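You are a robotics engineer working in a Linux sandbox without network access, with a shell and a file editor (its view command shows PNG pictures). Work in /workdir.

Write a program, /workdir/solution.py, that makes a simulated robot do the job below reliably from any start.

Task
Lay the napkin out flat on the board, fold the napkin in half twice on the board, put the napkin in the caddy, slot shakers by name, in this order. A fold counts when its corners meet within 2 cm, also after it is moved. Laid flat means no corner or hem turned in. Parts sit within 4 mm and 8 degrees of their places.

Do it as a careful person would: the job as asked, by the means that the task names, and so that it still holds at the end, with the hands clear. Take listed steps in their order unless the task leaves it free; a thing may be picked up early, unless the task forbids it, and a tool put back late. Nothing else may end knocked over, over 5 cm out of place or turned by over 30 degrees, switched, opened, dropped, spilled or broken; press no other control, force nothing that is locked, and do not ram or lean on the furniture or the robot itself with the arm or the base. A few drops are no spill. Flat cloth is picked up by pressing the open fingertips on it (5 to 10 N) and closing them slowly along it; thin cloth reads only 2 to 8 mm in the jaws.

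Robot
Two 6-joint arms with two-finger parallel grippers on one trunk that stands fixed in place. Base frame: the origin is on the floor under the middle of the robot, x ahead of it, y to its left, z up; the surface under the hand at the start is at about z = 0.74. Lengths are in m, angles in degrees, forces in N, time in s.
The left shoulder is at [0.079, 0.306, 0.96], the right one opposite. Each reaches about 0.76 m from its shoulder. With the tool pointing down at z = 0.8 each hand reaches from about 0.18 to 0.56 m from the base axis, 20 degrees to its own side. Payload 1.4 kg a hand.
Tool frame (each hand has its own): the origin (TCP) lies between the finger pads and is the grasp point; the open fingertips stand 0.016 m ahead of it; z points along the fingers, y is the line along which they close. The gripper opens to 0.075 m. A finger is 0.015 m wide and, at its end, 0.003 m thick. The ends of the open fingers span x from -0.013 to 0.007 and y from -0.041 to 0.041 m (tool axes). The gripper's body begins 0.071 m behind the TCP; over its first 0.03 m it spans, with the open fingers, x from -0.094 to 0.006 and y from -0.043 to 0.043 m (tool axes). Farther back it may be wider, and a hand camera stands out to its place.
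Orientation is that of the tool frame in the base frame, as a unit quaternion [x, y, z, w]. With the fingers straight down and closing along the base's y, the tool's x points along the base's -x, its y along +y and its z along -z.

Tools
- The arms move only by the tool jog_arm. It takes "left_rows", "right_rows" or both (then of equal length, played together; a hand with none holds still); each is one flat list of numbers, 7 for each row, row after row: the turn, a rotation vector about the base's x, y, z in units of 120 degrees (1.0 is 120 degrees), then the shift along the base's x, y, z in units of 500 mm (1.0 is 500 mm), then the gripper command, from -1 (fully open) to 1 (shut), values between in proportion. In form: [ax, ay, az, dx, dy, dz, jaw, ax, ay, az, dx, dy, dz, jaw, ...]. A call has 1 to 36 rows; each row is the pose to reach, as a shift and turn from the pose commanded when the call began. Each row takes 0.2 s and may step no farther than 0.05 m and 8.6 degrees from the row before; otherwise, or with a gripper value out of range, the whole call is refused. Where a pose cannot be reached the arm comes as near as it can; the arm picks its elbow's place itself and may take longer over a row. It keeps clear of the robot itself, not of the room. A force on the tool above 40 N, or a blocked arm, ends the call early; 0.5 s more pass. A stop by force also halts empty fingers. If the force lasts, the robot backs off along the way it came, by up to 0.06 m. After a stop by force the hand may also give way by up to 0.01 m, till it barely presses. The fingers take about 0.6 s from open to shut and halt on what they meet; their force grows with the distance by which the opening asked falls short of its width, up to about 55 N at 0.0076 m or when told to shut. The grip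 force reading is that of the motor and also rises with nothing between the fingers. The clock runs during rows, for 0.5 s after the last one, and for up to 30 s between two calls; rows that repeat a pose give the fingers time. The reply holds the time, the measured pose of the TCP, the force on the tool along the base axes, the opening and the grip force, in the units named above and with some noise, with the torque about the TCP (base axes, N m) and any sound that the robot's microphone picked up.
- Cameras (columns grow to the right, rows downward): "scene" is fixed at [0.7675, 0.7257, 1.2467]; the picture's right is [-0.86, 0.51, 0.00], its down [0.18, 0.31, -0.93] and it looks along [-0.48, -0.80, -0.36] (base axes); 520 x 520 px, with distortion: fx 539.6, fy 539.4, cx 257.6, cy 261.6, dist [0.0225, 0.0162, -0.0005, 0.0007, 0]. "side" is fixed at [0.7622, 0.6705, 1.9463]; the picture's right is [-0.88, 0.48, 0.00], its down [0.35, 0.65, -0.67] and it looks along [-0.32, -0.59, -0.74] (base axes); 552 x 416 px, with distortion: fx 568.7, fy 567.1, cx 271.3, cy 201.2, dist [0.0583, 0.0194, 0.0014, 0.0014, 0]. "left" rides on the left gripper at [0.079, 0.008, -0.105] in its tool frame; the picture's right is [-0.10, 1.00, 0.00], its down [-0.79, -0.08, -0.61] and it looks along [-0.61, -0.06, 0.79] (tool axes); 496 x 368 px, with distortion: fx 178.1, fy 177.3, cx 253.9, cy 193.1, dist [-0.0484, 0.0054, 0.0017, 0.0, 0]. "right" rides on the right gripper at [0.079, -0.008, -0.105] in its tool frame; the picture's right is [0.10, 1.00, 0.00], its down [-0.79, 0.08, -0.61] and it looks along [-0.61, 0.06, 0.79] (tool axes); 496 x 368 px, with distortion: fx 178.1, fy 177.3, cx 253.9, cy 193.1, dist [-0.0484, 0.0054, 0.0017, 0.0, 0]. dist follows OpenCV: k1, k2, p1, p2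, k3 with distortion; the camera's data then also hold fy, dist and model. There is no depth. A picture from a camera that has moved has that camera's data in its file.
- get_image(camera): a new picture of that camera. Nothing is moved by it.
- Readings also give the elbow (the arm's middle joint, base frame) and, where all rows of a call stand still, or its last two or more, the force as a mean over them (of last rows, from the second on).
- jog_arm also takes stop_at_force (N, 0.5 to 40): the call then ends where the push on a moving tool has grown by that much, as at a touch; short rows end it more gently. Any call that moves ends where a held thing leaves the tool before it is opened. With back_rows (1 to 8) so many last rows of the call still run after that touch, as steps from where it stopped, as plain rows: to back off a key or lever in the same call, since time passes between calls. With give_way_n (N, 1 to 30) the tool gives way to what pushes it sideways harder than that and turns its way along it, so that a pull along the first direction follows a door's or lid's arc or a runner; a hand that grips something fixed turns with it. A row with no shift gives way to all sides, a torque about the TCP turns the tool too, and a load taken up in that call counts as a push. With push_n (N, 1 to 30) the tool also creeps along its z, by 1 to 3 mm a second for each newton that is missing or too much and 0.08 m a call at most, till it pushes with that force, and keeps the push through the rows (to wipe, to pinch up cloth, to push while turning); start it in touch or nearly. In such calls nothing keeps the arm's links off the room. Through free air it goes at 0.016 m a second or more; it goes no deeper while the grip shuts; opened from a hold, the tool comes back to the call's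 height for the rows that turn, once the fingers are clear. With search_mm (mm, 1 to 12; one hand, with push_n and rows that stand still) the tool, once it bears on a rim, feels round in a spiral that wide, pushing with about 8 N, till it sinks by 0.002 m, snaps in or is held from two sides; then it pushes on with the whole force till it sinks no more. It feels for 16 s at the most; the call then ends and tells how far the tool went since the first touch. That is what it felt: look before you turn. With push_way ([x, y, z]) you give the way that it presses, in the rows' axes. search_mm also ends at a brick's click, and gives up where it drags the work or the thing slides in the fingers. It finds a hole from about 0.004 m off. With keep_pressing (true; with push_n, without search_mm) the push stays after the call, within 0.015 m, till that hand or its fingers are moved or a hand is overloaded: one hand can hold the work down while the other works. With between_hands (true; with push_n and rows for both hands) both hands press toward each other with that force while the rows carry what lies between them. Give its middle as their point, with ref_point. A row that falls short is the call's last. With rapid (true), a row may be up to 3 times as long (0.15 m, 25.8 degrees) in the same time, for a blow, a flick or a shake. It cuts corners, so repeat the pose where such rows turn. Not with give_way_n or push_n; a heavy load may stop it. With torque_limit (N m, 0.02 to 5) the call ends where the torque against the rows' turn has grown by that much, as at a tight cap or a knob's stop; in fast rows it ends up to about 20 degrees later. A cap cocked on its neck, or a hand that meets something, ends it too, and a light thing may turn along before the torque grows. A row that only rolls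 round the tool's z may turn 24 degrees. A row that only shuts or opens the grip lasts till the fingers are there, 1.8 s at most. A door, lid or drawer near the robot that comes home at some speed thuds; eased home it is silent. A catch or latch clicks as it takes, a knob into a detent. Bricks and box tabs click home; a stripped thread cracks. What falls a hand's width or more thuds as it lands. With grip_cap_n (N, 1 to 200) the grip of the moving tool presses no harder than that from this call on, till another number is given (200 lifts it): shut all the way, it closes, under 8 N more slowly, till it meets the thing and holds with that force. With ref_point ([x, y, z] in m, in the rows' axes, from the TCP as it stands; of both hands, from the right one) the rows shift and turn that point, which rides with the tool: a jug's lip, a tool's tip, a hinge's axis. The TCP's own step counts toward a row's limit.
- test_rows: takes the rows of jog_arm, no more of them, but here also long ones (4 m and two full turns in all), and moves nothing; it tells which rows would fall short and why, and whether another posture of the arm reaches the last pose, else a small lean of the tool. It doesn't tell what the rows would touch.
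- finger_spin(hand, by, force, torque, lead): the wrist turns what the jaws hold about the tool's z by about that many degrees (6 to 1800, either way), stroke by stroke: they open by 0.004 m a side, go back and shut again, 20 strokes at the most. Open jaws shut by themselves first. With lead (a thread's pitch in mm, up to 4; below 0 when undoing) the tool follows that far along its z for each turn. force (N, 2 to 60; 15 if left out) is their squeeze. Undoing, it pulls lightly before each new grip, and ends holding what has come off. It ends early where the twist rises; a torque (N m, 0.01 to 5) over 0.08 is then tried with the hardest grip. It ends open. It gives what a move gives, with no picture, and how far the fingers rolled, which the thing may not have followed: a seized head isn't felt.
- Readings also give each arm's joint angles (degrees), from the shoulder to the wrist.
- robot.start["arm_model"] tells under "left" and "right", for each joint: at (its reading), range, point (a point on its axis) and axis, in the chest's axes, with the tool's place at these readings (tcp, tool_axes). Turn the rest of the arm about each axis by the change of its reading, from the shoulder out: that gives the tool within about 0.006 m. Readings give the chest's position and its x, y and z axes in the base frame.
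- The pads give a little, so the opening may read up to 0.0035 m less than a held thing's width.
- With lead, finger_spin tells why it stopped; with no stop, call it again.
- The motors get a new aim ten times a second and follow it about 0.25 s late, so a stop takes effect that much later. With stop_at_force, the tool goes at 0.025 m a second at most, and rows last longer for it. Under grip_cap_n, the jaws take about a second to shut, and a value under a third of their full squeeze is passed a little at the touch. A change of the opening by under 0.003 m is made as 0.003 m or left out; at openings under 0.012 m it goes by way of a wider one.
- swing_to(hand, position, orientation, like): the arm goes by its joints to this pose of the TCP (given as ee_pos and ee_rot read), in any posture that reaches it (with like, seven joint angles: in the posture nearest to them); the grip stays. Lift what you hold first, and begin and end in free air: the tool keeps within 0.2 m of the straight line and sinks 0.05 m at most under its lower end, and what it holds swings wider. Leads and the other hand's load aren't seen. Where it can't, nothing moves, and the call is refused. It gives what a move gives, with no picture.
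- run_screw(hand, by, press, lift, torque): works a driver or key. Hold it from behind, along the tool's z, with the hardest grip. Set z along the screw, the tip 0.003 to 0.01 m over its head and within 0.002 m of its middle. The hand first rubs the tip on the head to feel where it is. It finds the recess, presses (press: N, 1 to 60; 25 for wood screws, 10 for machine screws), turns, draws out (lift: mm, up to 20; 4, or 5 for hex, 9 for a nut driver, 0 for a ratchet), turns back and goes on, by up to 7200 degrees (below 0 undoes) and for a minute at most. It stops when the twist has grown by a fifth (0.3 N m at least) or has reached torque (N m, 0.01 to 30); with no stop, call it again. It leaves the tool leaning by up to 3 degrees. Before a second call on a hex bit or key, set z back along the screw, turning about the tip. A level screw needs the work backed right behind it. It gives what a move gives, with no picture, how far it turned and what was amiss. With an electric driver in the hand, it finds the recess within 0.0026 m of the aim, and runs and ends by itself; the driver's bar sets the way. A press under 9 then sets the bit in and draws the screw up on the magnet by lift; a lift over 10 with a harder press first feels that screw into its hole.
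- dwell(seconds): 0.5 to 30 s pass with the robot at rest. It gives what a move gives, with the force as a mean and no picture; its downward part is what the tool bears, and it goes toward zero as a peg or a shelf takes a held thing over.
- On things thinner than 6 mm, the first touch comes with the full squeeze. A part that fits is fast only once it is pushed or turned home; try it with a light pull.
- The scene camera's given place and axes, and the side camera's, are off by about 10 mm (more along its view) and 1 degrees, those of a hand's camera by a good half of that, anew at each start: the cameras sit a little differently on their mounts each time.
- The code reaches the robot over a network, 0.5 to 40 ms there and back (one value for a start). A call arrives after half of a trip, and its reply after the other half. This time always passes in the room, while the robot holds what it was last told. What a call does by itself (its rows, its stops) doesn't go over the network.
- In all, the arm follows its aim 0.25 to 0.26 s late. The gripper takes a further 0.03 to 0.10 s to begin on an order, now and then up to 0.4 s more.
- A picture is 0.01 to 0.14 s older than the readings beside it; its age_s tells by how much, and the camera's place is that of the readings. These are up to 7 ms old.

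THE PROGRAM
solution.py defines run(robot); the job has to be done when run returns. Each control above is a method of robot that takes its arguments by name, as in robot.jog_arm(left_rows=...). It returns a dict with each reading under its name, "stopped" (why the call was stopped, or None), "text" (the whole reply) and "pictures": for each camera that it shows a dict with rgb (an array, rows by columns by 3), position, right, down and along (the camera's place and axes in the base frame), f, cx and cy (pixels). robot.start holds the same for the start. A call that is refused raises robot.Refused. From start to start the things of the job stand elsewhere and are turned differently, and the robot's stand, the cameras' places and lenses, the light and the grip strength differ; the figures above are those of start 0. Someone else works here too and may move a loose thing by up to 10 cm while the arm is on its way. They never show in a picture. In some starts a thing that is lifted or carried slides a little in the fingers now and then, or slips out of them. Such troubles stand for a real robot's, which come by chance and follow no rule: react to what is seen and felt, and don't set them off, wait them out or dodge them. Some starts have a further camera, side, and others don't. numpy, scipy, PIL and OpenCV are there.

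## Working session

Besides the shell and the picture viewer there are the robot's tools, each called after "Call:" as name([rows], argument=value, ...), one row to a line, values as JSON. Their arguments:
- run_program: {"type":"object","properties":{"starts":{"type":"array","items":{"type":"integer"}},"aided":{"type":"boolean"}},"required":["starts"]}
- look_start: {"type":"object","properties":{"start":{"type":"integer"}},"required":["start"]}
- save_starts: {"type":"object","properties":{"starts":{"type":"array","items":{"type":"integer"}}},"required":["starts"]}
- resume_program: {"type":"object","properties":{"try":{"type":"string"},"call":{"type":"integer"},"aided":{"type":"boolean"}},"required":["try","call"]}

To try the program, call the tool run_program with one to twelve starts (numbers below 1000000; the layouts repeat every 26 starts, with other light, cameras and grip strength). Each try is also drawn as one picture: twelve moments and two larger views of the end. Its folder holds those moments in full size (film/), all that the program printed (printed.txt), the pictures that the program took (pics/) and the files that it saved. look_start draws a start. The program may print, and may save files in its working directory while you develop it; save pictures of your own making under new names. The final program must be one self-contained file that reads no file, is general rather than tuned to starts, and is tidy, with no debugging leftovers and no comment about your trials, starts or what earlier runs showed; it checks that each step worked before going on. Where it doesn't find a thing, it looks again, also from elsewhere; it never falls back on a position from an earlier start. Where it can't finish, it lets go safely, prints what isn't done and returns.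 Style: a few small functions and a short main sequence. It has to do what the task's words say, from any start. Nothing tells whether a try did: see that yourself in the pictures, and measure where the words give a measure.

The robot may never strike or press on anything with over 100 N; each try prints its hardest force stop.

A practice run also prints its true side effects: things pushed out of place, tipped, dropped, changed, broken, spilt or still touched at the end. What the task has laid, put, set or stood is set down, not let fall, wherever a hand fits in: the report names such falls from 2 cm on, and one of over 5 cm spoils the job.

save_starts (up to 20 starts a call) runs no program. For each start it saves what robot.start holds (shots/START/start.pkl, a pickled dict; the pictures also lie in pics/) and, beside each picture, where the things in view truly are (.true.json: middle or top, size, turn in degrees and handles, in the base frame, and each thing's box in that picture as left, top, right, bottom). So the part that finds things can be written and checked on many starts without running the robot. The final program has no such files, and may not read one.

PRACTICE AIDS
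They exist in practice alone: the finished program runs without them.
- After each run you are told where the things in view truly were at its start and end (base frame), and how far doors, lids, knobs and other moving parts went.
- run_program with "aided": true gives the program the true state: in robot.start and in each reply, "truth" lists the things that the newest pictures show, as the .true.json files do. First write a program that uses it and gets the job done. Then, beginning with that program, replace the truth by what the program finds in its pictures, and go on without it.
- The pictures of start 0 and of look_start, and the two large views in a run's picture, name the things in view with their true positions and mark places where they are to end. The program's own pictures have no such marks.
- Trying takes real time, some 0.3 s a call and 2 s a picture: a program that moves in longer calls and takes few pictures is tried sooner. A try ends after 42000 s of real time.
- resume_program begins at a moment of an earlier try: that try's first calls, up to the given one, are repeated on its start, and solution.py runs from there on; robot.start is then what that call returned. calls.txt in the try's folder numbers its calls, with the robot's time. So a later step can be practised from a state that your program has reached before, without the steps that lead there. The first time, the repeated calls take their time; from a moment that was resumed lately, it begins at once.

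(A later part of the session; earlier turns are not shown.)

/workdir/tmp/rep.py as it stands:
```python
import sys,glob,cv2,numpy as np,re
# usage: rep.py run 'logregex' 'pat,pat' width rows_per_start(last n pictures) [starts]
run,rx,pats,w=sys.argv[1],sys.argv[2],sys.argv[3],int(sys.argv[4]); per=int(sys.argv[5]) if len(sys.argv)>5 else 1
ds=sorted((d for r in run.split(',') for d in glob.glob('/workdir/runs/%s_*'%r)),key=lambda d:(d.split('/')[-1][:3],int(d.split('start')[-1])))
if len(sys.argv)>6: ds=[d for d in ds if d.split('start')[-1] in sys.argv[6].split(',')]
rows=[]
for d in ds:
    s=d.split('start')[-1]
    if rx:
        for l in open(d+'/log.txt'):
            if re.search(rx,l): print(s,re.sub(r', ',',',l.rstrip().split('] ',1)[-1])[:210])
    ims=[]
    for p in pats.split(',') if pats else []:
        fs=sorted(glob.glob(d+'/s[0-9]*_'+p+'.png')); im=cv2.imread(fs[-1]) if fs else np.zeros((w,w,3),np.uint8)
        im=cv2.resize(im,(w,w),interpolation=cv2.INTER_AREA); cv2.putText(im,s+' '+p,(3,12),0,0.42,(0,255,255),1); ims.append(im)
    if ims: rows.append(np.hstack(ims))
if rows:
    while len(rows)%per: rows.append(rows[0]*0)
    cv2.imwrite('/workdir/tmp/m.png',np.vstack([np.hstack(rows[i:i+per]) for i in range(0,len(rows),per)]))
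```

```bash
cd /workdir; python3 tmp/rep.py 121 '@|unroll|pick|TROUBLE' '' 100 1 3250,3251,3252,3259,3273,3264| cut -c1-150
```

```text
3250 @start z[13  1  1  1] open 0.45 err [ 2 21  7  9] A0.44 [254 161 252 196] b[ -4 -52   6  -1]
3250 @draw_c z[12  1  1  1] open 0.68 err [ 5 22  3  8] A0.68 [301 280 297 180] b[-12   4   7   0]
3250 @draw_c z[1 1 1 1] open 0.83 err [ 3 22  2  3] A0.81 [297 276 278 310] b[-1  5  3  9]
3250 @draw_c z[1 1 1 1] open 0.93 err [ 2 22  3  2] A0.91 [304 287 313 312] b[-1  3  6  7]
3250 @draw_c z[2 1 1 1] open 0.94 err [ 2 21  2  3] A0.92 [312 284 311 317] b[2 3 6 7]
3250 unroll 1 0 [5,34,7,0] [301,-28,762]
3250 @unroll z[ 2  1  1 -4] open 0.85 err [4 4 9 2] A0.81 [305 204 312 314] b[ 4  7 15  5]
3250 @draw_c z[ 2  1 -8  1] open 0.97 err [3 5 2 1] A0.95 [308 307 306 315] b[2 8 5 7]
3250 @draw_c z[2 1 0 1] open 0.99 err [3 2 2 2] A0.95 [312 310 307 311] b[2 4 4 7]
3250 @draw_c z[1 1 1 1] open 0.98 err [3 3 3 2] A0.96 [310 304 313 316] b[3 6 5 7]
3250 @draw_c z[1 1 1 1] open 0.97 err [3 3 2 2] A0.95 [313 301 312 318] b[2 6 4 6]
3250 unroll 1 1 [5,17,6,0] [240,-70,762]
3250 @unroll z[  1 -21   1   1] open 0.82 err [41  5  2  2] A0.77 [225 283 314 270] b[6 2 5 6]
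3250 @draw_c z[  1 -19 -21   1] open 0.96 err [25  9  2  2] A0.86 [317 286 310 279] b[ 0 -1  4  6]
3250 @draw_c z[ 1 -1 -1  1] open 0.99 err [9 2 3 2] A0.96 [305 312 315 312] b[7 4 6 7]
3250 @draw_c z[1 1 1 1] open 0.99 err [2 4 3 2] A0.96 [313 305 310 318] b[3 4 5 7]
3250 @draw_c z[1 1 1 1] open 0.99 err [3 3 2 2] A0.96 [304 311 315 317] b[3 5 5 6]
3250 pick True [('l','t0',[0,-1],0.0017),('r','t0',[-1,-2],0.0021)]
3251 @start z[14  1  2  1] open 0.43 err [ 4 23  7 11] A0.43 [254 159 254 190] b[ -3 -82   5  -3]
3251 @draw_c z[13  1  1  1] open 0.68 err [ 2 24  2  8] A0.67 [277 290 307 181] b[-8  7  5  0]
3251 @draw_c z[1 1 1 1] open 0.77 err [ 3 25  2  1] A0.76 [279 284 296 261] b[-7  4  2  4]
3251 @draw_c z[2 1 1 1] open 0.89 err [ 2 24  2  1] A0.87 [298 283 298 314] b[0 4 2 4]
3251 @draw_c z[2 1 1 1] open 0.92 err [ 3 24  3  1] A0.91 [305 289 315 312] b[0 4 4 5]
3251 unroll 1 0 [13,28,3,6] [365,179,762]
3251 @unroll z[  2   1   1 -17] open 0.84 err [ 2  2 12  1] A0.81 [306 213 306 313] b[ 0 -2  9  4]
3251 @draw_c z[  2   1 -21   1] open 0.97 err [ 3 14  3  1] A0.93 [284 313 312 310] b[1 7 4 4]
3251 @draw_c z[2 1 1 1] open 0.98 err [3 3 3 0] A0.95 [307 307 313 317] b[3 3 3 3]
3251 @draw_c z[1 1 1 1] open 0.98 err [2 3 3 1] A0.96 [312 308 308 316] b[3 3 3 4]
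3251 @draw_c z[1 1 1 1] open 0.98 err [3 3 2 2] A0.95 [314 300 311 317] b[2 4 3 4]
3251 unroll 1 0 [4,18,7,0] [374,179,762]
3251 @unroll z[ 1  1  1 -3] open 0.84 err [ 3  5 10  1] A0.82 [309 204 313 317] b[ 3 -1  9  3]
3251 @draw_c z[ 1  1 -1  1] open 0.99 err [3 1 3 2] A0.96 [313 312 315 312] b[3 1 5 5]
3251 @draw_c z[1 1 1 1] open 0.98 err [3 2 2 2] A0.96 [308 307 313 317] b[3 4 5 5]
3251 pick False [('l','t0',[-1,1],0.0),('r','t0',[-2,-2],0.0022)]
3251     napkin,unrolled = see_napkin(rig),np.zeros(4)
3252 @start z[1 1 3 1] open 0.45 err [ 2 23 10  6] A0.44 [258 164 253 187] b[ -5 -14   2   3]
3252 @draw_c z[1 1 1 1] open 0.78 err [3 3 7 4] A0.75 [303 215 255 312] b[ -2   3 -36   8]
3252 @draw_c z[1 1 1 1] open 0.84 err [ 4  2 13  2] A0.81 [306 277 263 309] b[ -1   8 -14   6]
3252 @draw_c z[1 1 1 1] open 0.96 err [3 2 2 2] A0.94 [306 313 311 308] b[-2  6  4  5]
3252 @draw_c z[1 1 1 1] open 0.98 err [4 2 2 2] A0.95 [305 310 312 316] b[2 4 4 5]
3252 pick True [('l','t0',[-3,3],0.0017),('r','t0',[-7,3],0.0017)]
3252 TROUBLE the napkin was lost while it was being folded
3252 @first_ z[-21   0   7  13] open 0.39 err [52  9 34 40] A0.25 [ 58 312  92 320] b[4 9 2 4]
3252 @draw_c z[-21   1   4  17] open 0.50 err [57 35 44 30] A0.48 [145 261 151 319] b[ 0 -2 -2 11]
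3252 @draw_c z[ 1  1  4 15] open 0.55 err [56 40  8 31] A0.54 [129 308 169 319] b[5 0 7 4]
3252 @draw_c z[ 1  1  4 15] open 0.55 err [57 42  2 31] A0.54 [133 320 169 320] b[ 3 -1  4  4]
3252 @draw_c z[ 1  1  4 15] open 0.55 err [56 39  2 30] A0.51 [136 321 169 318] b[5 0 5 3]
3252 @draw_c z[ 1  1  5 15] open 0.55 err [51 41  2 31] A0.54 [129 314 170 315] b[17  1  4  2]
3252 @draw_c z[ 1  1  4 16] open 0.53 err [54 43  2 30] A0.51 [133 286 171 313] b[7 1 5 3]
3259 @start z[12 31  1  1] open 0.40 err [34 17  4  6] A0.41 [266 158 257 147] b[ 44 -74   0   2]
3259 @draw_c z[ 1 31  1  1] open 0.70 err [36 36 17  1] A0.69 [265 184 299 268] b[-5 20  6  7]
3259 @draw_c z[1 1 3 1] open 0.93 err [ 2 31  7  1] A0.91 [300 271 311 309] b[-1 -2  8  7]
3259 @draw_c z[1 1 1 1] open 0.93 err [ 4 24 11  1] A0.91 [301 277 312 307] b[ 0  1 12  6]
3259 @draw_c z[1 1 1 1] open 0.96 err [ 2 26  7  2] A0.93 [307 285 304 318] b[1 2 3 7]
3259 unroll 1 0 [10,32,13,0] [311,329,762]
3259 @unroll z[  1   1  -1 -48] open 0.84 err [ 2  5 10  2] A0.78 [291 231 274 316] b[1 3 6 7]
3259 @draw_c z[  1   1 -67 -12] open 0.90 err [ 2 12 20  1] A0.83 [251 300 290 313] b[1 2 1 6]
3259 @draw_c z[ 1  1  1 -1] open 0.99 err [ 3  5 15  1] A0.96 [314 297 310 316] b[3 1 8 7]
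3259 @draw_c z[1 1 1 1] open 0.99 err [3 4 2 1] A0.96 [315 309 305 317] b[3 2 2 8]
3259 @draw_c z[1 1 1 1] open 0.98 err [3 4 2 2] A0.95 [314 300 308 318] b[3 2 3 8]
3259 unroll 1 0 [3,18,9,0] [304,328,762]
3259 @unroll z[  1   1   1 -22] open 0.85 err [ 2  7 15  1] A0.81 [306 207 287 317] b[2 7 0 6]
3259 @draw_c z[  1   1 -42   1] open 0.96 err [ 2 11  8  1] A0.91 [279 306 303 315] b[ 3 15 12  8]
3259 @draw_c z[1 1 1 1] open 1.00 err [3 5 4 1] A0.96 [313 310 306 317] b[2 3 2 7]
3259 @draw_c z[1 1 1 1] open 0.99 err [2 4 2 1] A0.96 [313 307 308 319] b[3 3 2 5]
3259 @draw_c z[1 1 1 1] open 0.99 err [2 4 2 1] A0.96 [314 299 310 318] b[3 3 4 6]
3259 unroll 2 0 [3,18,8,0] [263,12,762]
3259     unroll_corner(rig,napkin,k,unrolled[k])
3259   File "solution.py",line 1017,in unroll_corner
3264 @start z[14  1  1  1] open 0.44 err [ 2 21 12  5] A0.42 [254 158 260 191] b[ -4 -26   0   4]
3264 @draw_c z[5 1 1 1] open 0.74 err [ 2 19 25  1] A0.72 [287 160 303 316] b[ -2 -34   1   6]
3264 @draw_c z[8 1 1 1] open 0.85 err [ 3 25 27  2] A0.83 [301 253 304 299] b[-2  2  0  5]
3264 @draw_c z[4 1 1 1] open 0.92 err [ 3 22 28  0] A0.90 [308 261 316 309] b[-2 -3  4  6]
3264 @draw_c z[4 1 1 1] open 0.95 err [ 3 24  8  0] A0.92 [311 268 306 317] b[2 0 5 6]
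3264 unroll 2 1 [7,50,12,1] [302,5,762]
3264 @unroll z[3 1 1 1] open 0.80 err [ 3 26  2  1] A0.78 [311 186 312 315] b[2 1 4 6]
3264 @draw_c z[3 1 1 1] open 0.97 err [ 2 22  1  0] A0.94 [312 291 311 314] b[2 0 3 5]
3264 @draw_c z[3 1 1 1] open 0.96 err [ 4 23  1  0] A0.93 [303 289 314 311] b[2 3 4 6]
3264 @draw_c z[5 1 1 1] open 0.97 err [2 9 2 0] A0.95 [304 291 316 316] b[1 6 5 4]
3264 @draw_c z[5 1 1 1] open 0.98 err [3 6 1 0] A0.95 [308 293 313 318] b[2 5 3 5]
3264 unroll 1 0 [9,25,4,0] [292,387,762]
3264 @unroll z[  5   1   1 -13] open 0.82 err [ 2  6 10  0] A0.80 [307 181 309 316] b[   2 -106   12    5]
3264 @draw_c z[  5   1 -21   1] open 0.98 err [ 2 16  7  0] A0.95 [290 306 312 313] b[3 0 9 4]
3264 @draw_c z[5 1 1 1] open 0.98 err [3 2 1 0] A0.96 [314 310 311 314] b[1 0 4 5]
3264 @draw_c z[4 1 1 1] open 0.99 err [2 2 1 0] A0.96 [312 306 314 316] b[2 0 4 5]
3264 pick True [('l','t0',[0,3],0.0017),('r','t0',[-7,-1],0.0017)]
3264 @first_ z[  1   1  97 104] open 0.60 err [96  2  3 51] A0.62 [222 312 181 362] b[-179    3    9   -9]
3264 @first_ z[ 1  1 55 61] open 0.50 err [107   1   1 135] A0.44 [160 316 170 297] b[-1  2  5 15]
3273 @start z[14  1  1  1] open 0.43 err [ 3 22  3  5] A0.41 [253 151 250 191] b[ -2 -91   0   4]
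3273 @draw_c z[13  1  1  1] open 0.68 err [ 2 25  4  4] A0.66 [296 287 288 172] b[-5  3  6  4]
3273 @draw_c z[14  1  3  1] open 0.83 err [ 2 25  4  3] A0.81 [312 278 297 258] b[2 4 6 0]
3273 @draw_c z[3 1 1 1] open 0.92 err [ 2 26  5  2] A0.90 [307 281 308 314] b[3 3 3 6]
3273 @draw_c z[3 1 1 1] open 0.95 err [ 1 26  4  1] A0.92 [309 290 312 311] b[2 3 7 6]
3273 unroll 1 0 [8,27,6,7] [227,-83,762]
3273 @unroll z[  2   1 -21  -6] open 0.91 err [ 3  7 23  1] A0.85 [311 241 289 313] b[2 1 0 6]
3273 @draw_c z[  3   1 -21  -5] open 0.94 err [ 3  6 19  1] A0.87 [311 263 289 312] b[2 3 1 6]
3273 @draw_c z[ 2  1 -7  1] open 0.97 err [ 2 15  4  1] A0.93 [308 296 313 314] b[2 1 7 5]
3273 @draw_c z[2 1 1 1] open 0.96 err [2 4 3 1] A0.93 [313 310 310 314] b[1 3 7 5]
3273 unroll 3 0 [4,7,7,4] [482,-460,762]
3273 @unroll z[1 1 0 1] open 0.85 err [2 5 4 1] A0.82 [312 315 308 223] b[ 2  4  6 -3]
3273 @draw_c z[1 1 1 1] open 0.98 err [1 4 4 2] A0.95 [310 310 313 315] b[2 4 6 5]
3273 @draw_c z[1 1 1 1] open 1.00 err [3 5 4 1] A0.96 [312 316 314 313] b[2 3 5 4]
3273 @draw_c z[1 1 1 1] open 1.00 err [2 4 4 0] A0.96 [314 314 314 316] b[3 3 6 5]
3273 @push_a z[ -8 -21   1   1] open 0.97 err [23  4  5 16] A0.87 [286 311 299 294] b[5 3 5 7]
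3273 pick True [('l','t0',[0,-1],0.0018),('r','t0',[-4,1],0.0018)]
3273 TROUBLE the napkin was lost while it was being folded
3273 @first_ z[1 0 1 1] open 0.63 err [ 8 97  9  1] A0.60 [128 316 183 314] b[ 5  0 -6  5]
```

```bash
cd /workdir; cat tmp/stages.py; python3 tmp/stages.py 119 120 121 2>&1 | tail -50; diff parts_old120/60_cloth.py parts/60_cloth.py
```

```text
import sys,glob,re,numpy as np
runs=sys.argv[1].split(','); tags=sys.argv[2].split(',')
for d in sorted(d for r in runs for d in glob.glob('/workdir/runs/%s_*'%r)):
    s=d.split('start')[-1]; out={}; side=None
    for l in open(d+'/log.txt'):
        m=re.search(r'\] side (-?1)',l)
        if m: side=int(m.group(1))
        m=re.search(r'\] [#=](\w+) (\[\[.*?\]\])',l)
        if m and m.group(1) in tags:
            C=np.array(eval(m.group(2))); t=re.search(r'tips (\[\[.*?\]\])',l)
            out[m.group(1)]=(C,np.array(eval(t.group(1))) if t else None)
    if 'square' not in out: continue
    print(s,'L%d'%(int(s)%26),'V%d'%(int(s)%3),'side',side)
    order=[0,3,2,1] if side==-1 else [1,2,3,0]
    for t in tags:
        if t in out:
            C,T=out[t]; D=C[order]-C[order[0]]
            print('   %-9s'%t,' '.join('%4d%4d%3d |'%tuple(v) for v in D[1:]),'sp %d'%max(np.linalg.norm(a-b) for a in C for b in C), '' if T is None or t in('heldC','carried') else 'tip%4d%4d%3d'%tuple(T[0 if side==-1 else 1]-C[order[0]]))
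5a6
> LIGHT_GRIP = 1.5                                   # lets the cloth run through the jaws
16c17
<         self.first, self.tilt = first, 0
---
>         self.hold = 0.0
25,26c26,27
<         poses = [leaned(tool_pose(self.middle - more * slide, self.heading, self.tilt + more), self.slope * np.cross(self.across, UP))
<                  for more in range(0, 48 - self.tilt, 3)]
---
>         poses = [leaned(tool_pose(self.middle - more * slide, self.heading, more), self.slope * np.cross(self.across, UP))
>                  for more in range(0, 48, 3)]
75,77c76,78
<     if rig.jog({hand: pinch.rows(pinch.bite * steps) for hand, pinch in pinches.items()}, **pressing(7)):
<         rig.grip(dict.fromkeys(pinches, 0.0), rows=3)
<     rig.jog({hand: [(np.r_[0.01 * k * UP, 0, 0, 0], 0.0) for k in (1, 2)] for hand in pinches})
---
>     if rig.jog({hand: pinch.rows(pinch.hold + (pinch.bite - pinch.hold) * steps) for hand, pinch in pinches.items()}, **pressing(7)):
>         rig.grip({hand: pinch.hold for hand, pinch in pinches.items()}, rows=3)
>     rig.jog({hand: [(np.r_[0.01 * k * UP, 0, 0, 0], pinch.hold) for k in (1, 2)] for hand, pinch in pinches.items()})
84c85,93
<     return all(0.0006 < rig.gap(hand) < 0.01 for hand in hands)
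---
>     return all(max(0.0006, rig.openings[hand] + 0.00015) < rig.gap(hand) < 0.0075 for hand in hands)
> 
> 
> def slip_off(rig, hand, tips):
>     """Eases the grip and draws the fingertips through these points, so that the held corner runs out of the jaws flat."""
>     T, tip = rig.tool(hand), rig.tip(hand)
>     if LIGHT_GRIP: rig.grip({hand: rig.openings[hand]}, rows=3, grip_cap_n=LIGHT_GRIP)
>     slipping(rig, hand, [shifted(T, point - tip) for point in tips])
>     rig.grip({hand: 0.02}, rows=2, grip_cap_n=200)
92c101
<     shut = {hand: pinch for hand, pinch in pinches.items() if rig.openings[hand] == 0}
---
>     shut = {hand: pinch for hand, pinch in pinches.items() if rig.openings[hand] < 0.005}
114,115c123,125
< def stroke(rig, *points):
<     """Presses the shut fingertips on the cloth at the first point and slides it through the others."""
---
> def stroke(rig, start, *legs, turning=0):
>     """Presses the shut fingertips on the cloth and slides it along legs of one or more points; returns where they ended."""
>     points = np.vstack([start, *legs])
119c129,131
<     above = {hand: shifted(rig.eased(hand, tool_pose(far + 0.015 * UP, heading)), points[0] - far)}
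---
>     if turning:
>         heading = rig.bearing(hand, points.mean(0)) - turning / 2
>     above = {hand: shifted(rig.eased(hand, tool_pose(far + 0.015 * UP, heading)), start - far)}
124,126c136,140
<         for share, ahead in ((1, points[1:]), (0.7, points[-1:])):
<             path = [shifted(rig.tool(hand), share * (point - rig.tip(hand)) * [1, 1, 0]) for point in ahead]
<             if rig.go({hand: path}, 0.06, **pressing(3)):
---
>         for leg in map(np.atleast_2d, legs):
>             rolls = np.radians(np.linspace(0, -turning, len(leg) + 1)[1:])
>             path = [shifted(rig.tool(hand), (point - rig.tip(hand)) * [1, 1, 0]) @ pose(0, turn(roll * UP)) for point, roll in zip(leg, rolls)]
>             if rig.go({hand: path}, 0.06, **pressing(3)) or \
>                     rig.go({hand: shifted(rig.tool(hand), (leg[-1] - rig.tip(hand)) * [0.7, 0.7, 0])}, 0.06, **pressing(3)):
127a142
>     end = rig.tip(hand)
128a144
>     return end
147,164c163,173
< def unroll_corner(rig, napkin, k):
<     """Slides the cloth inward from beside a corner, so that what is tucked under there rolls out."""
<     hems = [unit(napkin.corners[(k + step) % 4] - napkin.corners[k]) for step in (1, -1)]
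<     way = unit((napkin.shortfalls()[[k, k - 1]] + 0.015) @ hems)
<     start = napkin.corners[k] + 0.035 * (hems[0] + hems[1]) + 0.02 * way
<     stroke(rig, start, start + 0.09 * way)
< 
< 
< def shake_out_corner(rig, napkin, k):
<     """Lifts the cloth beside a corner till what is tucked under there hangs free, and trails it down again."""
<     way = unit(napkin.middle - napkin.corners[k])
<     spot = napkin.corners[k] + 0.06 * way
<     hand = rig.nearer(spot)
<     facing = rig.bearing(hand, spot)
<     pinches = {hand: Pinch(spot - 0.0225 * direction(facing + 90), spot + 0.0225 * direction(facing + 90), facing)}
<     if pick_up(rig, pinches):
<         rig.go({hand: [shifted(rig.tool(hand), inward * way + up * UP) for inward, up in ((0, 0.08), (0.02, 0.07), (0.075, -0.005))]}, 0.1)
<     let_go(rig, pinches)
---
> def unroll_corner(rig, napkin, k, tries):
>     """Slides a corner out over the board's edge, if there is room, and inward, so that what is tucked under there rolls out."""
>     hems = [napkin.corners[(k + step) % 4] - napkin.corners[k] for step in (1, -1)]
>     hems = [board_top(rig)[:3, :3] @ direction(90 * round(heading_of(hem) / 90)) for hem in hems]
>     which = np.argmax(napkin.shortfalls()[[k, k - 1]] + 0.012 * np.array([1 - tries % 2, tries % 2]))
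>     inward, start = hems[which], napkin.corners[k] + 0.052 * hems[which] + 0.035 * hems[1 - which]
>     edge = onto_board(rig, start - 0.3 * inward, 0.009); log("unroll", k, which, mm(napkin.shortfalls()), mm(edge))
>     if inward[1] < 0.5 and edge[0] > 0.2 and rig.distance(rig.nearer(edge), edge) < 0.57:
>         stroke(rig, start, edge, edge + 0.1 * inward)
>     else:
>         stroke(rig, start, start + 0.09 * inward)
176c185
<             (shake_out_corner if unrolled[k] % 2 else unroll_corner)(rig, napkin, k)
---
>             unroll_corner(rig, napkin, k, unrolled[k])
```

```bash
cd /workdir; python3 tmp/stages.py 117,118,119,120 strip,low,square,swivelled,caddy 2>&1 | tail -150; grep -l -i "iron" exp/*.py | head; ls exp | wc -l; ls *.md notes* 2>/dev/null
```

```text
Traceback (most recent call last):
  File "/workdir/tmp/stages.py", line 5, in <module>
    for l in open(d+'/log.txt'):
             ~~~~^^^^^^^^^^^^^^
FileNotFoundError: [Errno 2] No such file or directory: '/workdir/runs/117_start3173/log.txt'
exp/p17.py
exp/p19.py
66
```

```bash
cd /workdir; diff parts_old120/62_folds.py parts/62_folds.py | head -220; cat parts/50_napkin_sight.py
```

```text
11,13d10
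< # Where the fingertips end beside the hem's middle, by the side of the second fold, which shifts the layers of its end.
< HEM_AIMS = {-1: {"left": [0.009, -0.004, 0], "right": [-0.005, -0.004, 0]},
<             1: {"left": [0.003, 0.004, 0], "right": [0, 0.004, 0]}}
15a13
> SWUNG = -65                                        # where the closed corner is to point, for the way to the caddy
18c16
< FLIP_AIM = (0.0135, -0.02)                         # where the near fingertips end, from the corner below them
---
> FLIP_AIM = (0.02, -0.018)                          # where the near fingertips come down, from the corner below them
85,93c83
< def eased_grips(rig, grips, side):
<     """The grips moved to their last places and toward each other till the hem between them is just slack."""
<     wished = np.linalg.norm(apply(grips["left"], TIP) - apply(grips["right"], TIP))
<     closer = max(wished - np.linalg.norm(rig.tip("left") - rig.tip("right")), 0) + 0.003
<     log("slack1", round(closer * 1000))
<     return {hand: shifted(T, HEM_AIMS[side][hand] - side_of(hand) * closer / 2 * LEFT) for hand, T in grips.items()}
< 
< 
< def first_fold(rig, napkin, side, depth, least_gap):
---
> def first_fold(rig, napkin, depth, least_gap):
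99a90
>     pinches["left"].hold = HOLDS[0]
106c97
<         grips = eased_grips(rig, grips, side)
---
>         grips["left"] = shifted(grips["left"], -0.008 * LEFT)
110a102
>         slip_off(rig, "left", apply(hem, [[0.004, 0.15, 0.014], [0.004, 0.19, 0.014]]))
119c111
< def fold_once(rig, side):
---
> def fold_once(rig):
122c114
<         if first_fold(rig, push_away(rig, lay_flat(rig)), side, depth, 0.00135 if attempt < 2 else 0):
---
>         if first_fold(rig, push_away(rig, lay_flat(rig)), depth, 0.00135 if attempt < 2 else 0):
161a154
>         self.pinches[hand].hold = HOLDS[1]
229c222,223
<         end, far_tip = self.lower_end(), FLIP_SPAN * AHEAD
---
>         span = np.linalg.norm(self.rig.tip(self.far) - self.rig.tip(self.near))
>         end = self.lower_end()
231c225,227
<         self.move([(self.aim(end, short, height), 1, turned) for short, height, turned in steps], far_tip, 0.1, end[:3, 0]); probe("mid")
---
>         self.move([(self.aim(end, short, height), 1, turned) for short, height, turned in steps], FLIP_SPAN * AHEAD, 0.1, end[:3, 0]); probe("mid")
>         end, far_tip = self.seen_again(end), ((span + NAPKIN_SIDE / 2) / 2 - FLIP_AIM[0]) * AHEAD; log("far tip", mm(far_tip), round(span, 3))
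>         self.move([(self.aim(end, *step), 1, 1) for step in ((0.015, 0.04), (0, 0.02))], far_tip, 0.07)
233c229
<         self.move([(self.aim(end, *step), 1, 1) for step in ((0.015, 0.04), (0, 0.022))], far_tip, 0.07, end[:3, 0]); probe("low")
---
>         self.move([(self.aim(end, 0, 0.018), 1, 1)], far_tip, 0.07); probe("low")
235a232,236
>     def set_open_corner(self, end):
>         """The near hand draws the hem out straight till its corner drops on the one below, and leaves."""
>         slip_off(self.rig, self.near, apply(end, [self.step(0.006, -0.002, 0.016), self.step(-0.035, -0.002, 0.016)]))
>         self.rig.rise([self.near], BOARD_Z + 0.05); probe("freeA"); snap2("freeA", self.near)
> 
242,253d242
<         for ahead in (0, 0.03):
<             if not rig.go({hand: [shifted(rig.tool(hand), self.step(*step)) for step in ((ahead, 0, 0.045), (ahead + 0.02, -0.13, 0.11))]}):
<                 break
< 
<     def set_open_corner(self, end):
<         """The near hand lays its corner on the one below, opens leaning and draws back along its fingers."""
<         rig, hand = self.rig, self.near; probe("freeE")
<         down = rig.eased(hand, self.aim(self.seen_again(end), 0, 0.018) @ self.near_grip(1, 45, 45))
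<         rig.go({hand: down}, 0.05)
<         rig.settle({hand: down}, tries=2); probe("downA"); snap2("downA", hand); relook(rig, hand)
<         rig.grip({hand: 0.03}, rows=4); probe("opened")
<         rig.go({hand: shifted(down, -0.05 * down[:3, 2])}, 0.08)
269c258
<         end = flip.lay_over()
---
>         flip.set_open_corner(flip.lay_over())
271d259
<         flip.set_open_corner(end)
300c288
<     """Slides the folded napkin by its closed corner, first away from the caddy's rim, then round toward the caddy."""
---
>     """Slides the folded napkin by its closed corner away from the caddy's rim and round; returns where that corner went."""
303,318c291,294
<     end = pivot - TRAIL * LEFT
<     if closed > 20:
<         pivot = pivot + (onto_board(rig, end, 0.012) - end)[1] * (LEFT + 0.5 * AHEAD)
<     headings = np.linspace(closed + 10, -85, 8)
<     stroke(rig, start, *(onto_board(rig, pivot + TRAIL * direction(heading), 0.012) for heading in headings))
< 
< 
< def turn_to_caddy(rig, napkin, closed):
<     """Turns the folded napkin till its closed corner points toward the caddy; returns it and that corner's heading."""
<     for _ in range(3):
<         if closed < -28:
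<             break
<         swing_round(rig, napkin, closed); TAG[0] = "swivelled"
<         napkin = see_napkin(rig); result(rig, "swivelled")
<         closed = -65 + wrap(napkin.yaw + 45 + 65, 90); log("closed", round(closed), "truly", closed_truly(rig))
<     return napkin, closed
---
>     end = pivot + TRAIL * direction(SWUNG)
>     pivot = pivot + max((onto_board(rig, end, 0.06) - end)[1], 0) * (LEFT + 0.5 * AHEAD)
>     arc = [onto_board(rig, pivot + TRAIL * direction(heading), 0.03) for heading in np.linspace(closed, SWUNG, 8)]
>     return stroke(rig, start, arc, turning=SWUNG - closed)
341,344c317,334
<     napkin, closed = turn_to_caddy(rig, napkin, napkin.yaw - 45 * side)
<     for _ in range(4):
<         if in_compartment(rig, napkin.middle, 0.03):
<             stroke(rig, at_height(napkin.middle, BOARD_Z), at_height(compartment(rig)[:3, 3], BOARD_Z))
---
>     """Brings the folded napkin into the caddy with its closed corner ahead, which keeps its layers together."""
>     closed = napkin.yaw - 45 * side
>     for _ in range(7):
>         closed += wrap(napkin.yaw + 45 - closed, 90); log("closed", round(closed), "truly", closed_truly(rig))
>         corner = napkin.farthest(direction(closed))
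>         spot, inside = corner - 0.028 * direction(closed), at_height(compartment(rig)[:3, 3], BOARD_Z)
>         if in_compartment(rig, spot, 0.02) or in_compartment(rig, napkin.middle, 0.03):
>             start = napkin.middle if in_compartment(rig, napkin.middle, 0.03) else spot
>             stroke(rig, start, inside + 0.9 * (start - napkin.middle))
>         elif closed > -28:
>             end = swing_round(rig, napkin, closed); TAG[0] = "swivelled"
>             napkin = see_napkin(rig); result(rig, "swivelled")
>             closed = heading_of(end - napkin.middle)
>             continue
>         elif not all_on_board(rig, [corner], 0.016):
>             stroke(rig, napkin.middle, napkin.middle + onto_board(rig, corner, 0.03) - corner)
>             napkin = see_napkin(rig)
>             continue
350d339
<         closed += wrap(napkin.yaw + 45 - closed, 90)


# ---------------------------------------------------------------- seeing the napkin

def disc(radius):
    return cv2.getStructuringElement(cv2.MORPH_ELLIPSE, (2 * radius + 1,) * 2)


def reshape_mask(mask, operation, radius):
    return cv2.morphologyEx(mask.astype(np.uint8), operation, disc(radius)) > 0


def fit_line(points):
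    """The direction of the line through these points and a point on it, as four numbers."""
    return cv2.fitLine(points[:, :2].astype(np.float32), cv2.DIST_L2, 0, 0.01, 0.01).ravel()


def cloth_on_board(rgb, on_board):
    """The share of cloth at each cell of a picture, by how much of the wood's yellow is missing."""
    red, yellow = tones(rgb)[1:]
    checks = reshape_mask(is_check(rgb) | on_board & (red > 0.2 + 1.5 * np.abs(yellow)), cv2.MORPH_OPEN, 2)
    near = reshape_mask(checks, cv2.MORPH_DILATE, 28)
    yellow = (rgb[..., 1] - rgb[..., 2]) / (rgb[..., 0] + 4)
    if not checks.any() or not (on_board & ~near).any():
        return np.zeros(checks.shape)
    wood, cloth = np.median(yellow[on_board & ~near]), np.median(yellow[checks])
    share = np.clip((wood - yellow) / (wood - cloth), 0, 1)
    return np.where(on_board, share * near, reshape_mask(checks, cv2.MORPH_CLOSE, 14))


class Napkin:
    """The outline of the napkin, in steps of a millimetre, and its four corners, anticlockwise from the far left."""

    def __init__(self, mask, grid, z):
        contours = cv2.findContours(mask.astype(np.uint8), cv2.RETR_EXTERNAL, cv2.CHAIN_APPROX_NONE)[0]
        contour = max(contours, key=cv2.contourArea)
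        self.area = cv2.contourArea(contour) * grid.step ** 2 / NAPKIN_SIDE ** 2
        points = ndimage.gaussian_filter1d(grid.place(contour[:, 0, ::-1]), 2, axis=0, mode="wrap")
        run = np.r_[0, np.cumsum(np.linalg.norm(np.diff(points, axis=0), axis=1))]
        marks = np.arange(0, run[-1], 0.001)
        self.outline = np.c_[np.interp(marks, run, points[:, 0]), np.interp(marks, run, points[:, 1]), np.full(len(marks), z)]
        self.middle = at_height(grid.place(np.argwhere(mask).mean(0)), z)
        self.yaw = wrap(-cv2.minAreaRect(contour)[2], 90)
        self.axis = heading_of(np.linalg.eigh(np.cov(np.argwhere(mask).T))[1][:, 1])
        self.marks = [np.argmax(self.outline @ direction(self.yaw + angle)) for angle in (45, 135, -135, -45)]
        self.corners = self.outline[self.marks]

    def farthest(self, way):
        return self.outline[np.argmax(self.outline @ way)]

    def stretch(self, start, stop):
        return self.outline[np.arange(start, stop) % len(self.outline)]

    def inward(self, k):
        """The way from a corner into the cloth."""
        return unit(self.stretch(self.marks[k] - 50, self.marks[k] + 50).mean(0) - self.corners[k])

    def side_middle(self, k):
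        middle = (self.corners[k] + self.corners[(k + 1) % 4]) / 2
        return self.outline[np.linalg.norm(self.outline - middle, axis=1).argmin()]

    def sides(self):
        """The lengths of the left, near, right and far side."""
        return np.linalg.norm(np.roll(self.corners, -1, 0) - self.corners, axis=1)

    def bluntness(self, k):
        """By how much a corner falls short of the point where its two hems would meet."""
        lines = [fit_line(self.stretch(self.marks[k] + a, self.marks[k] + b)) for a, b in ((-70, -25), (25, 70))]
        steps = np.linalg.lstsq(np.c_[lines[0][:2], -lines[1][:2]], lines[1][2:] - lines[0][2:], rcond=None)[0]
        return (self.corners[k, :2] - lines[0][2:] - steps[0] * lines[0][:2]) @ self.inward(k)[:2]

    def shortfalls(self):
        return np.maximum(NAPKIN_SIDE - self.sides(), 0)

    def flaws(self):
        """How much cloth seems to be missing at each corner."""
        return self.shortfalls() + np.roll(self.shortfalls(), 1) + [2 * abs(self.bluntness(k)) for k in range(4)]

    def misfit(self, length, width):
        """How unlike a rectangle of this length along x and this width the outline is; under 1 is a good likeness."""
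        return max(np.abs(self.sides() - np.tile([length, width], 2)).max() / 0.04,
                   abs(self.area - length * width / NAPKIN_SIDE ** 2) / 0.06)

    def is_flat(self):
        return self.area > 0.93 and self.shortfalls().max() < 0.016 and max(map(self.bluntness, range(4))) < 0.01


def napkin_on_board(rig, views):
    board = board_top(rig)
    grid = Grid(board[:3, 3], BOARD_SIZE + 0.2, 0.001)
    on_board = (np.abs((grid.xy - board[:2, 3]) @ board[:2, :2]) < BOARD_SIZE[:2] / 2 - 0.005).all(-1)
    total, weights = np.zeros(grid.shape), np.full(grid.shape, 1e-9)
    for view in views:
        rgb, seen = grid.picture(view, BOARD_Z + 0.002)
        weight = seen / (((grid.xy - view.place[:2]) ** 2).sum(-1) + (view.place[2] - BOARD_Z) ** 2) ** 2
        total += weight * cloth_on_board(rgb * seen[..., None], on_board & seen)
        weights += weight
    mask = reshape_mask(total / weights > 0.55, cv2.MORPH_OPEN, 3)
    return Napkin(mask, grid, BOARD_Z) if mask.sum() > 8000 else None


def see_napkin(rig, shape=None):
    """Looks at the near and the far half of the board, with the other hand too if that shows no napkin of this shape."""
    rig.world.loosen()
    board, seen = board_top(rig), []
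    hand = rig.nearer(board[:3, 3])
    for hand in (hand, other(hand)):
        rig.openings[hand] = 0.0
        napkin = napkin_on_board(rig, [rig.look_at(hand, apply(board, x * AHEAD), 0.96, 0) for x in (-0.085, 0.09)])
        if napkin and (shape is None or napkin.misfit(*shape) < 1):
            return napkin
        seen += [napkin] if napkin else []
    if not seen:
        raise Unfinished("the napkin is not to be seen on the board")
    return min(seen, key=lambda napkin: napkin.misfit(*shape))


def see_napkin_at_caddy(rig):
    """Finds the folded napkin by its red squares, in the caddy or on the way there."""
    rig.world.loosen()
    middle = compartment(rig)[:3, 3]
    grid, checks = Grid(middle + 0.2 * LEFT, (0.5, 0.8), 0.001), False
    hand = rig.nearer(middle)
    rig.openings[hand] = 0.0
    for y in (0, 0.25):
        rgb, seen = grid.picture(rig.look_at(hand, middle + y * LEFT, 0.97, 0), BOARD_Z)
        local = apply(np.linalg.inv(compartment(rig)), np.dstack([grid.xy, np.zeros(grid.shape)]))
        labels = (local[..., 0] > COMPARTMENT_SIZE[0] / 2 - 0.005) & (np.abs(local[..., 1]) < CADDY_SIZE[1] / 2)
        checks = checks | reshape_mask(is_check(rgb) & seen & ~labels, cv2.MORPH_OPEN, 3)
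        mask = reshape_mask(checks, cv2.MORPH_CLOSE, 16)
        if mask.sum() > 14000:
            return Napkin(mask, grid, BOARD_Z)
    raise Unfinished("the folded napkin is not to be seen")
```

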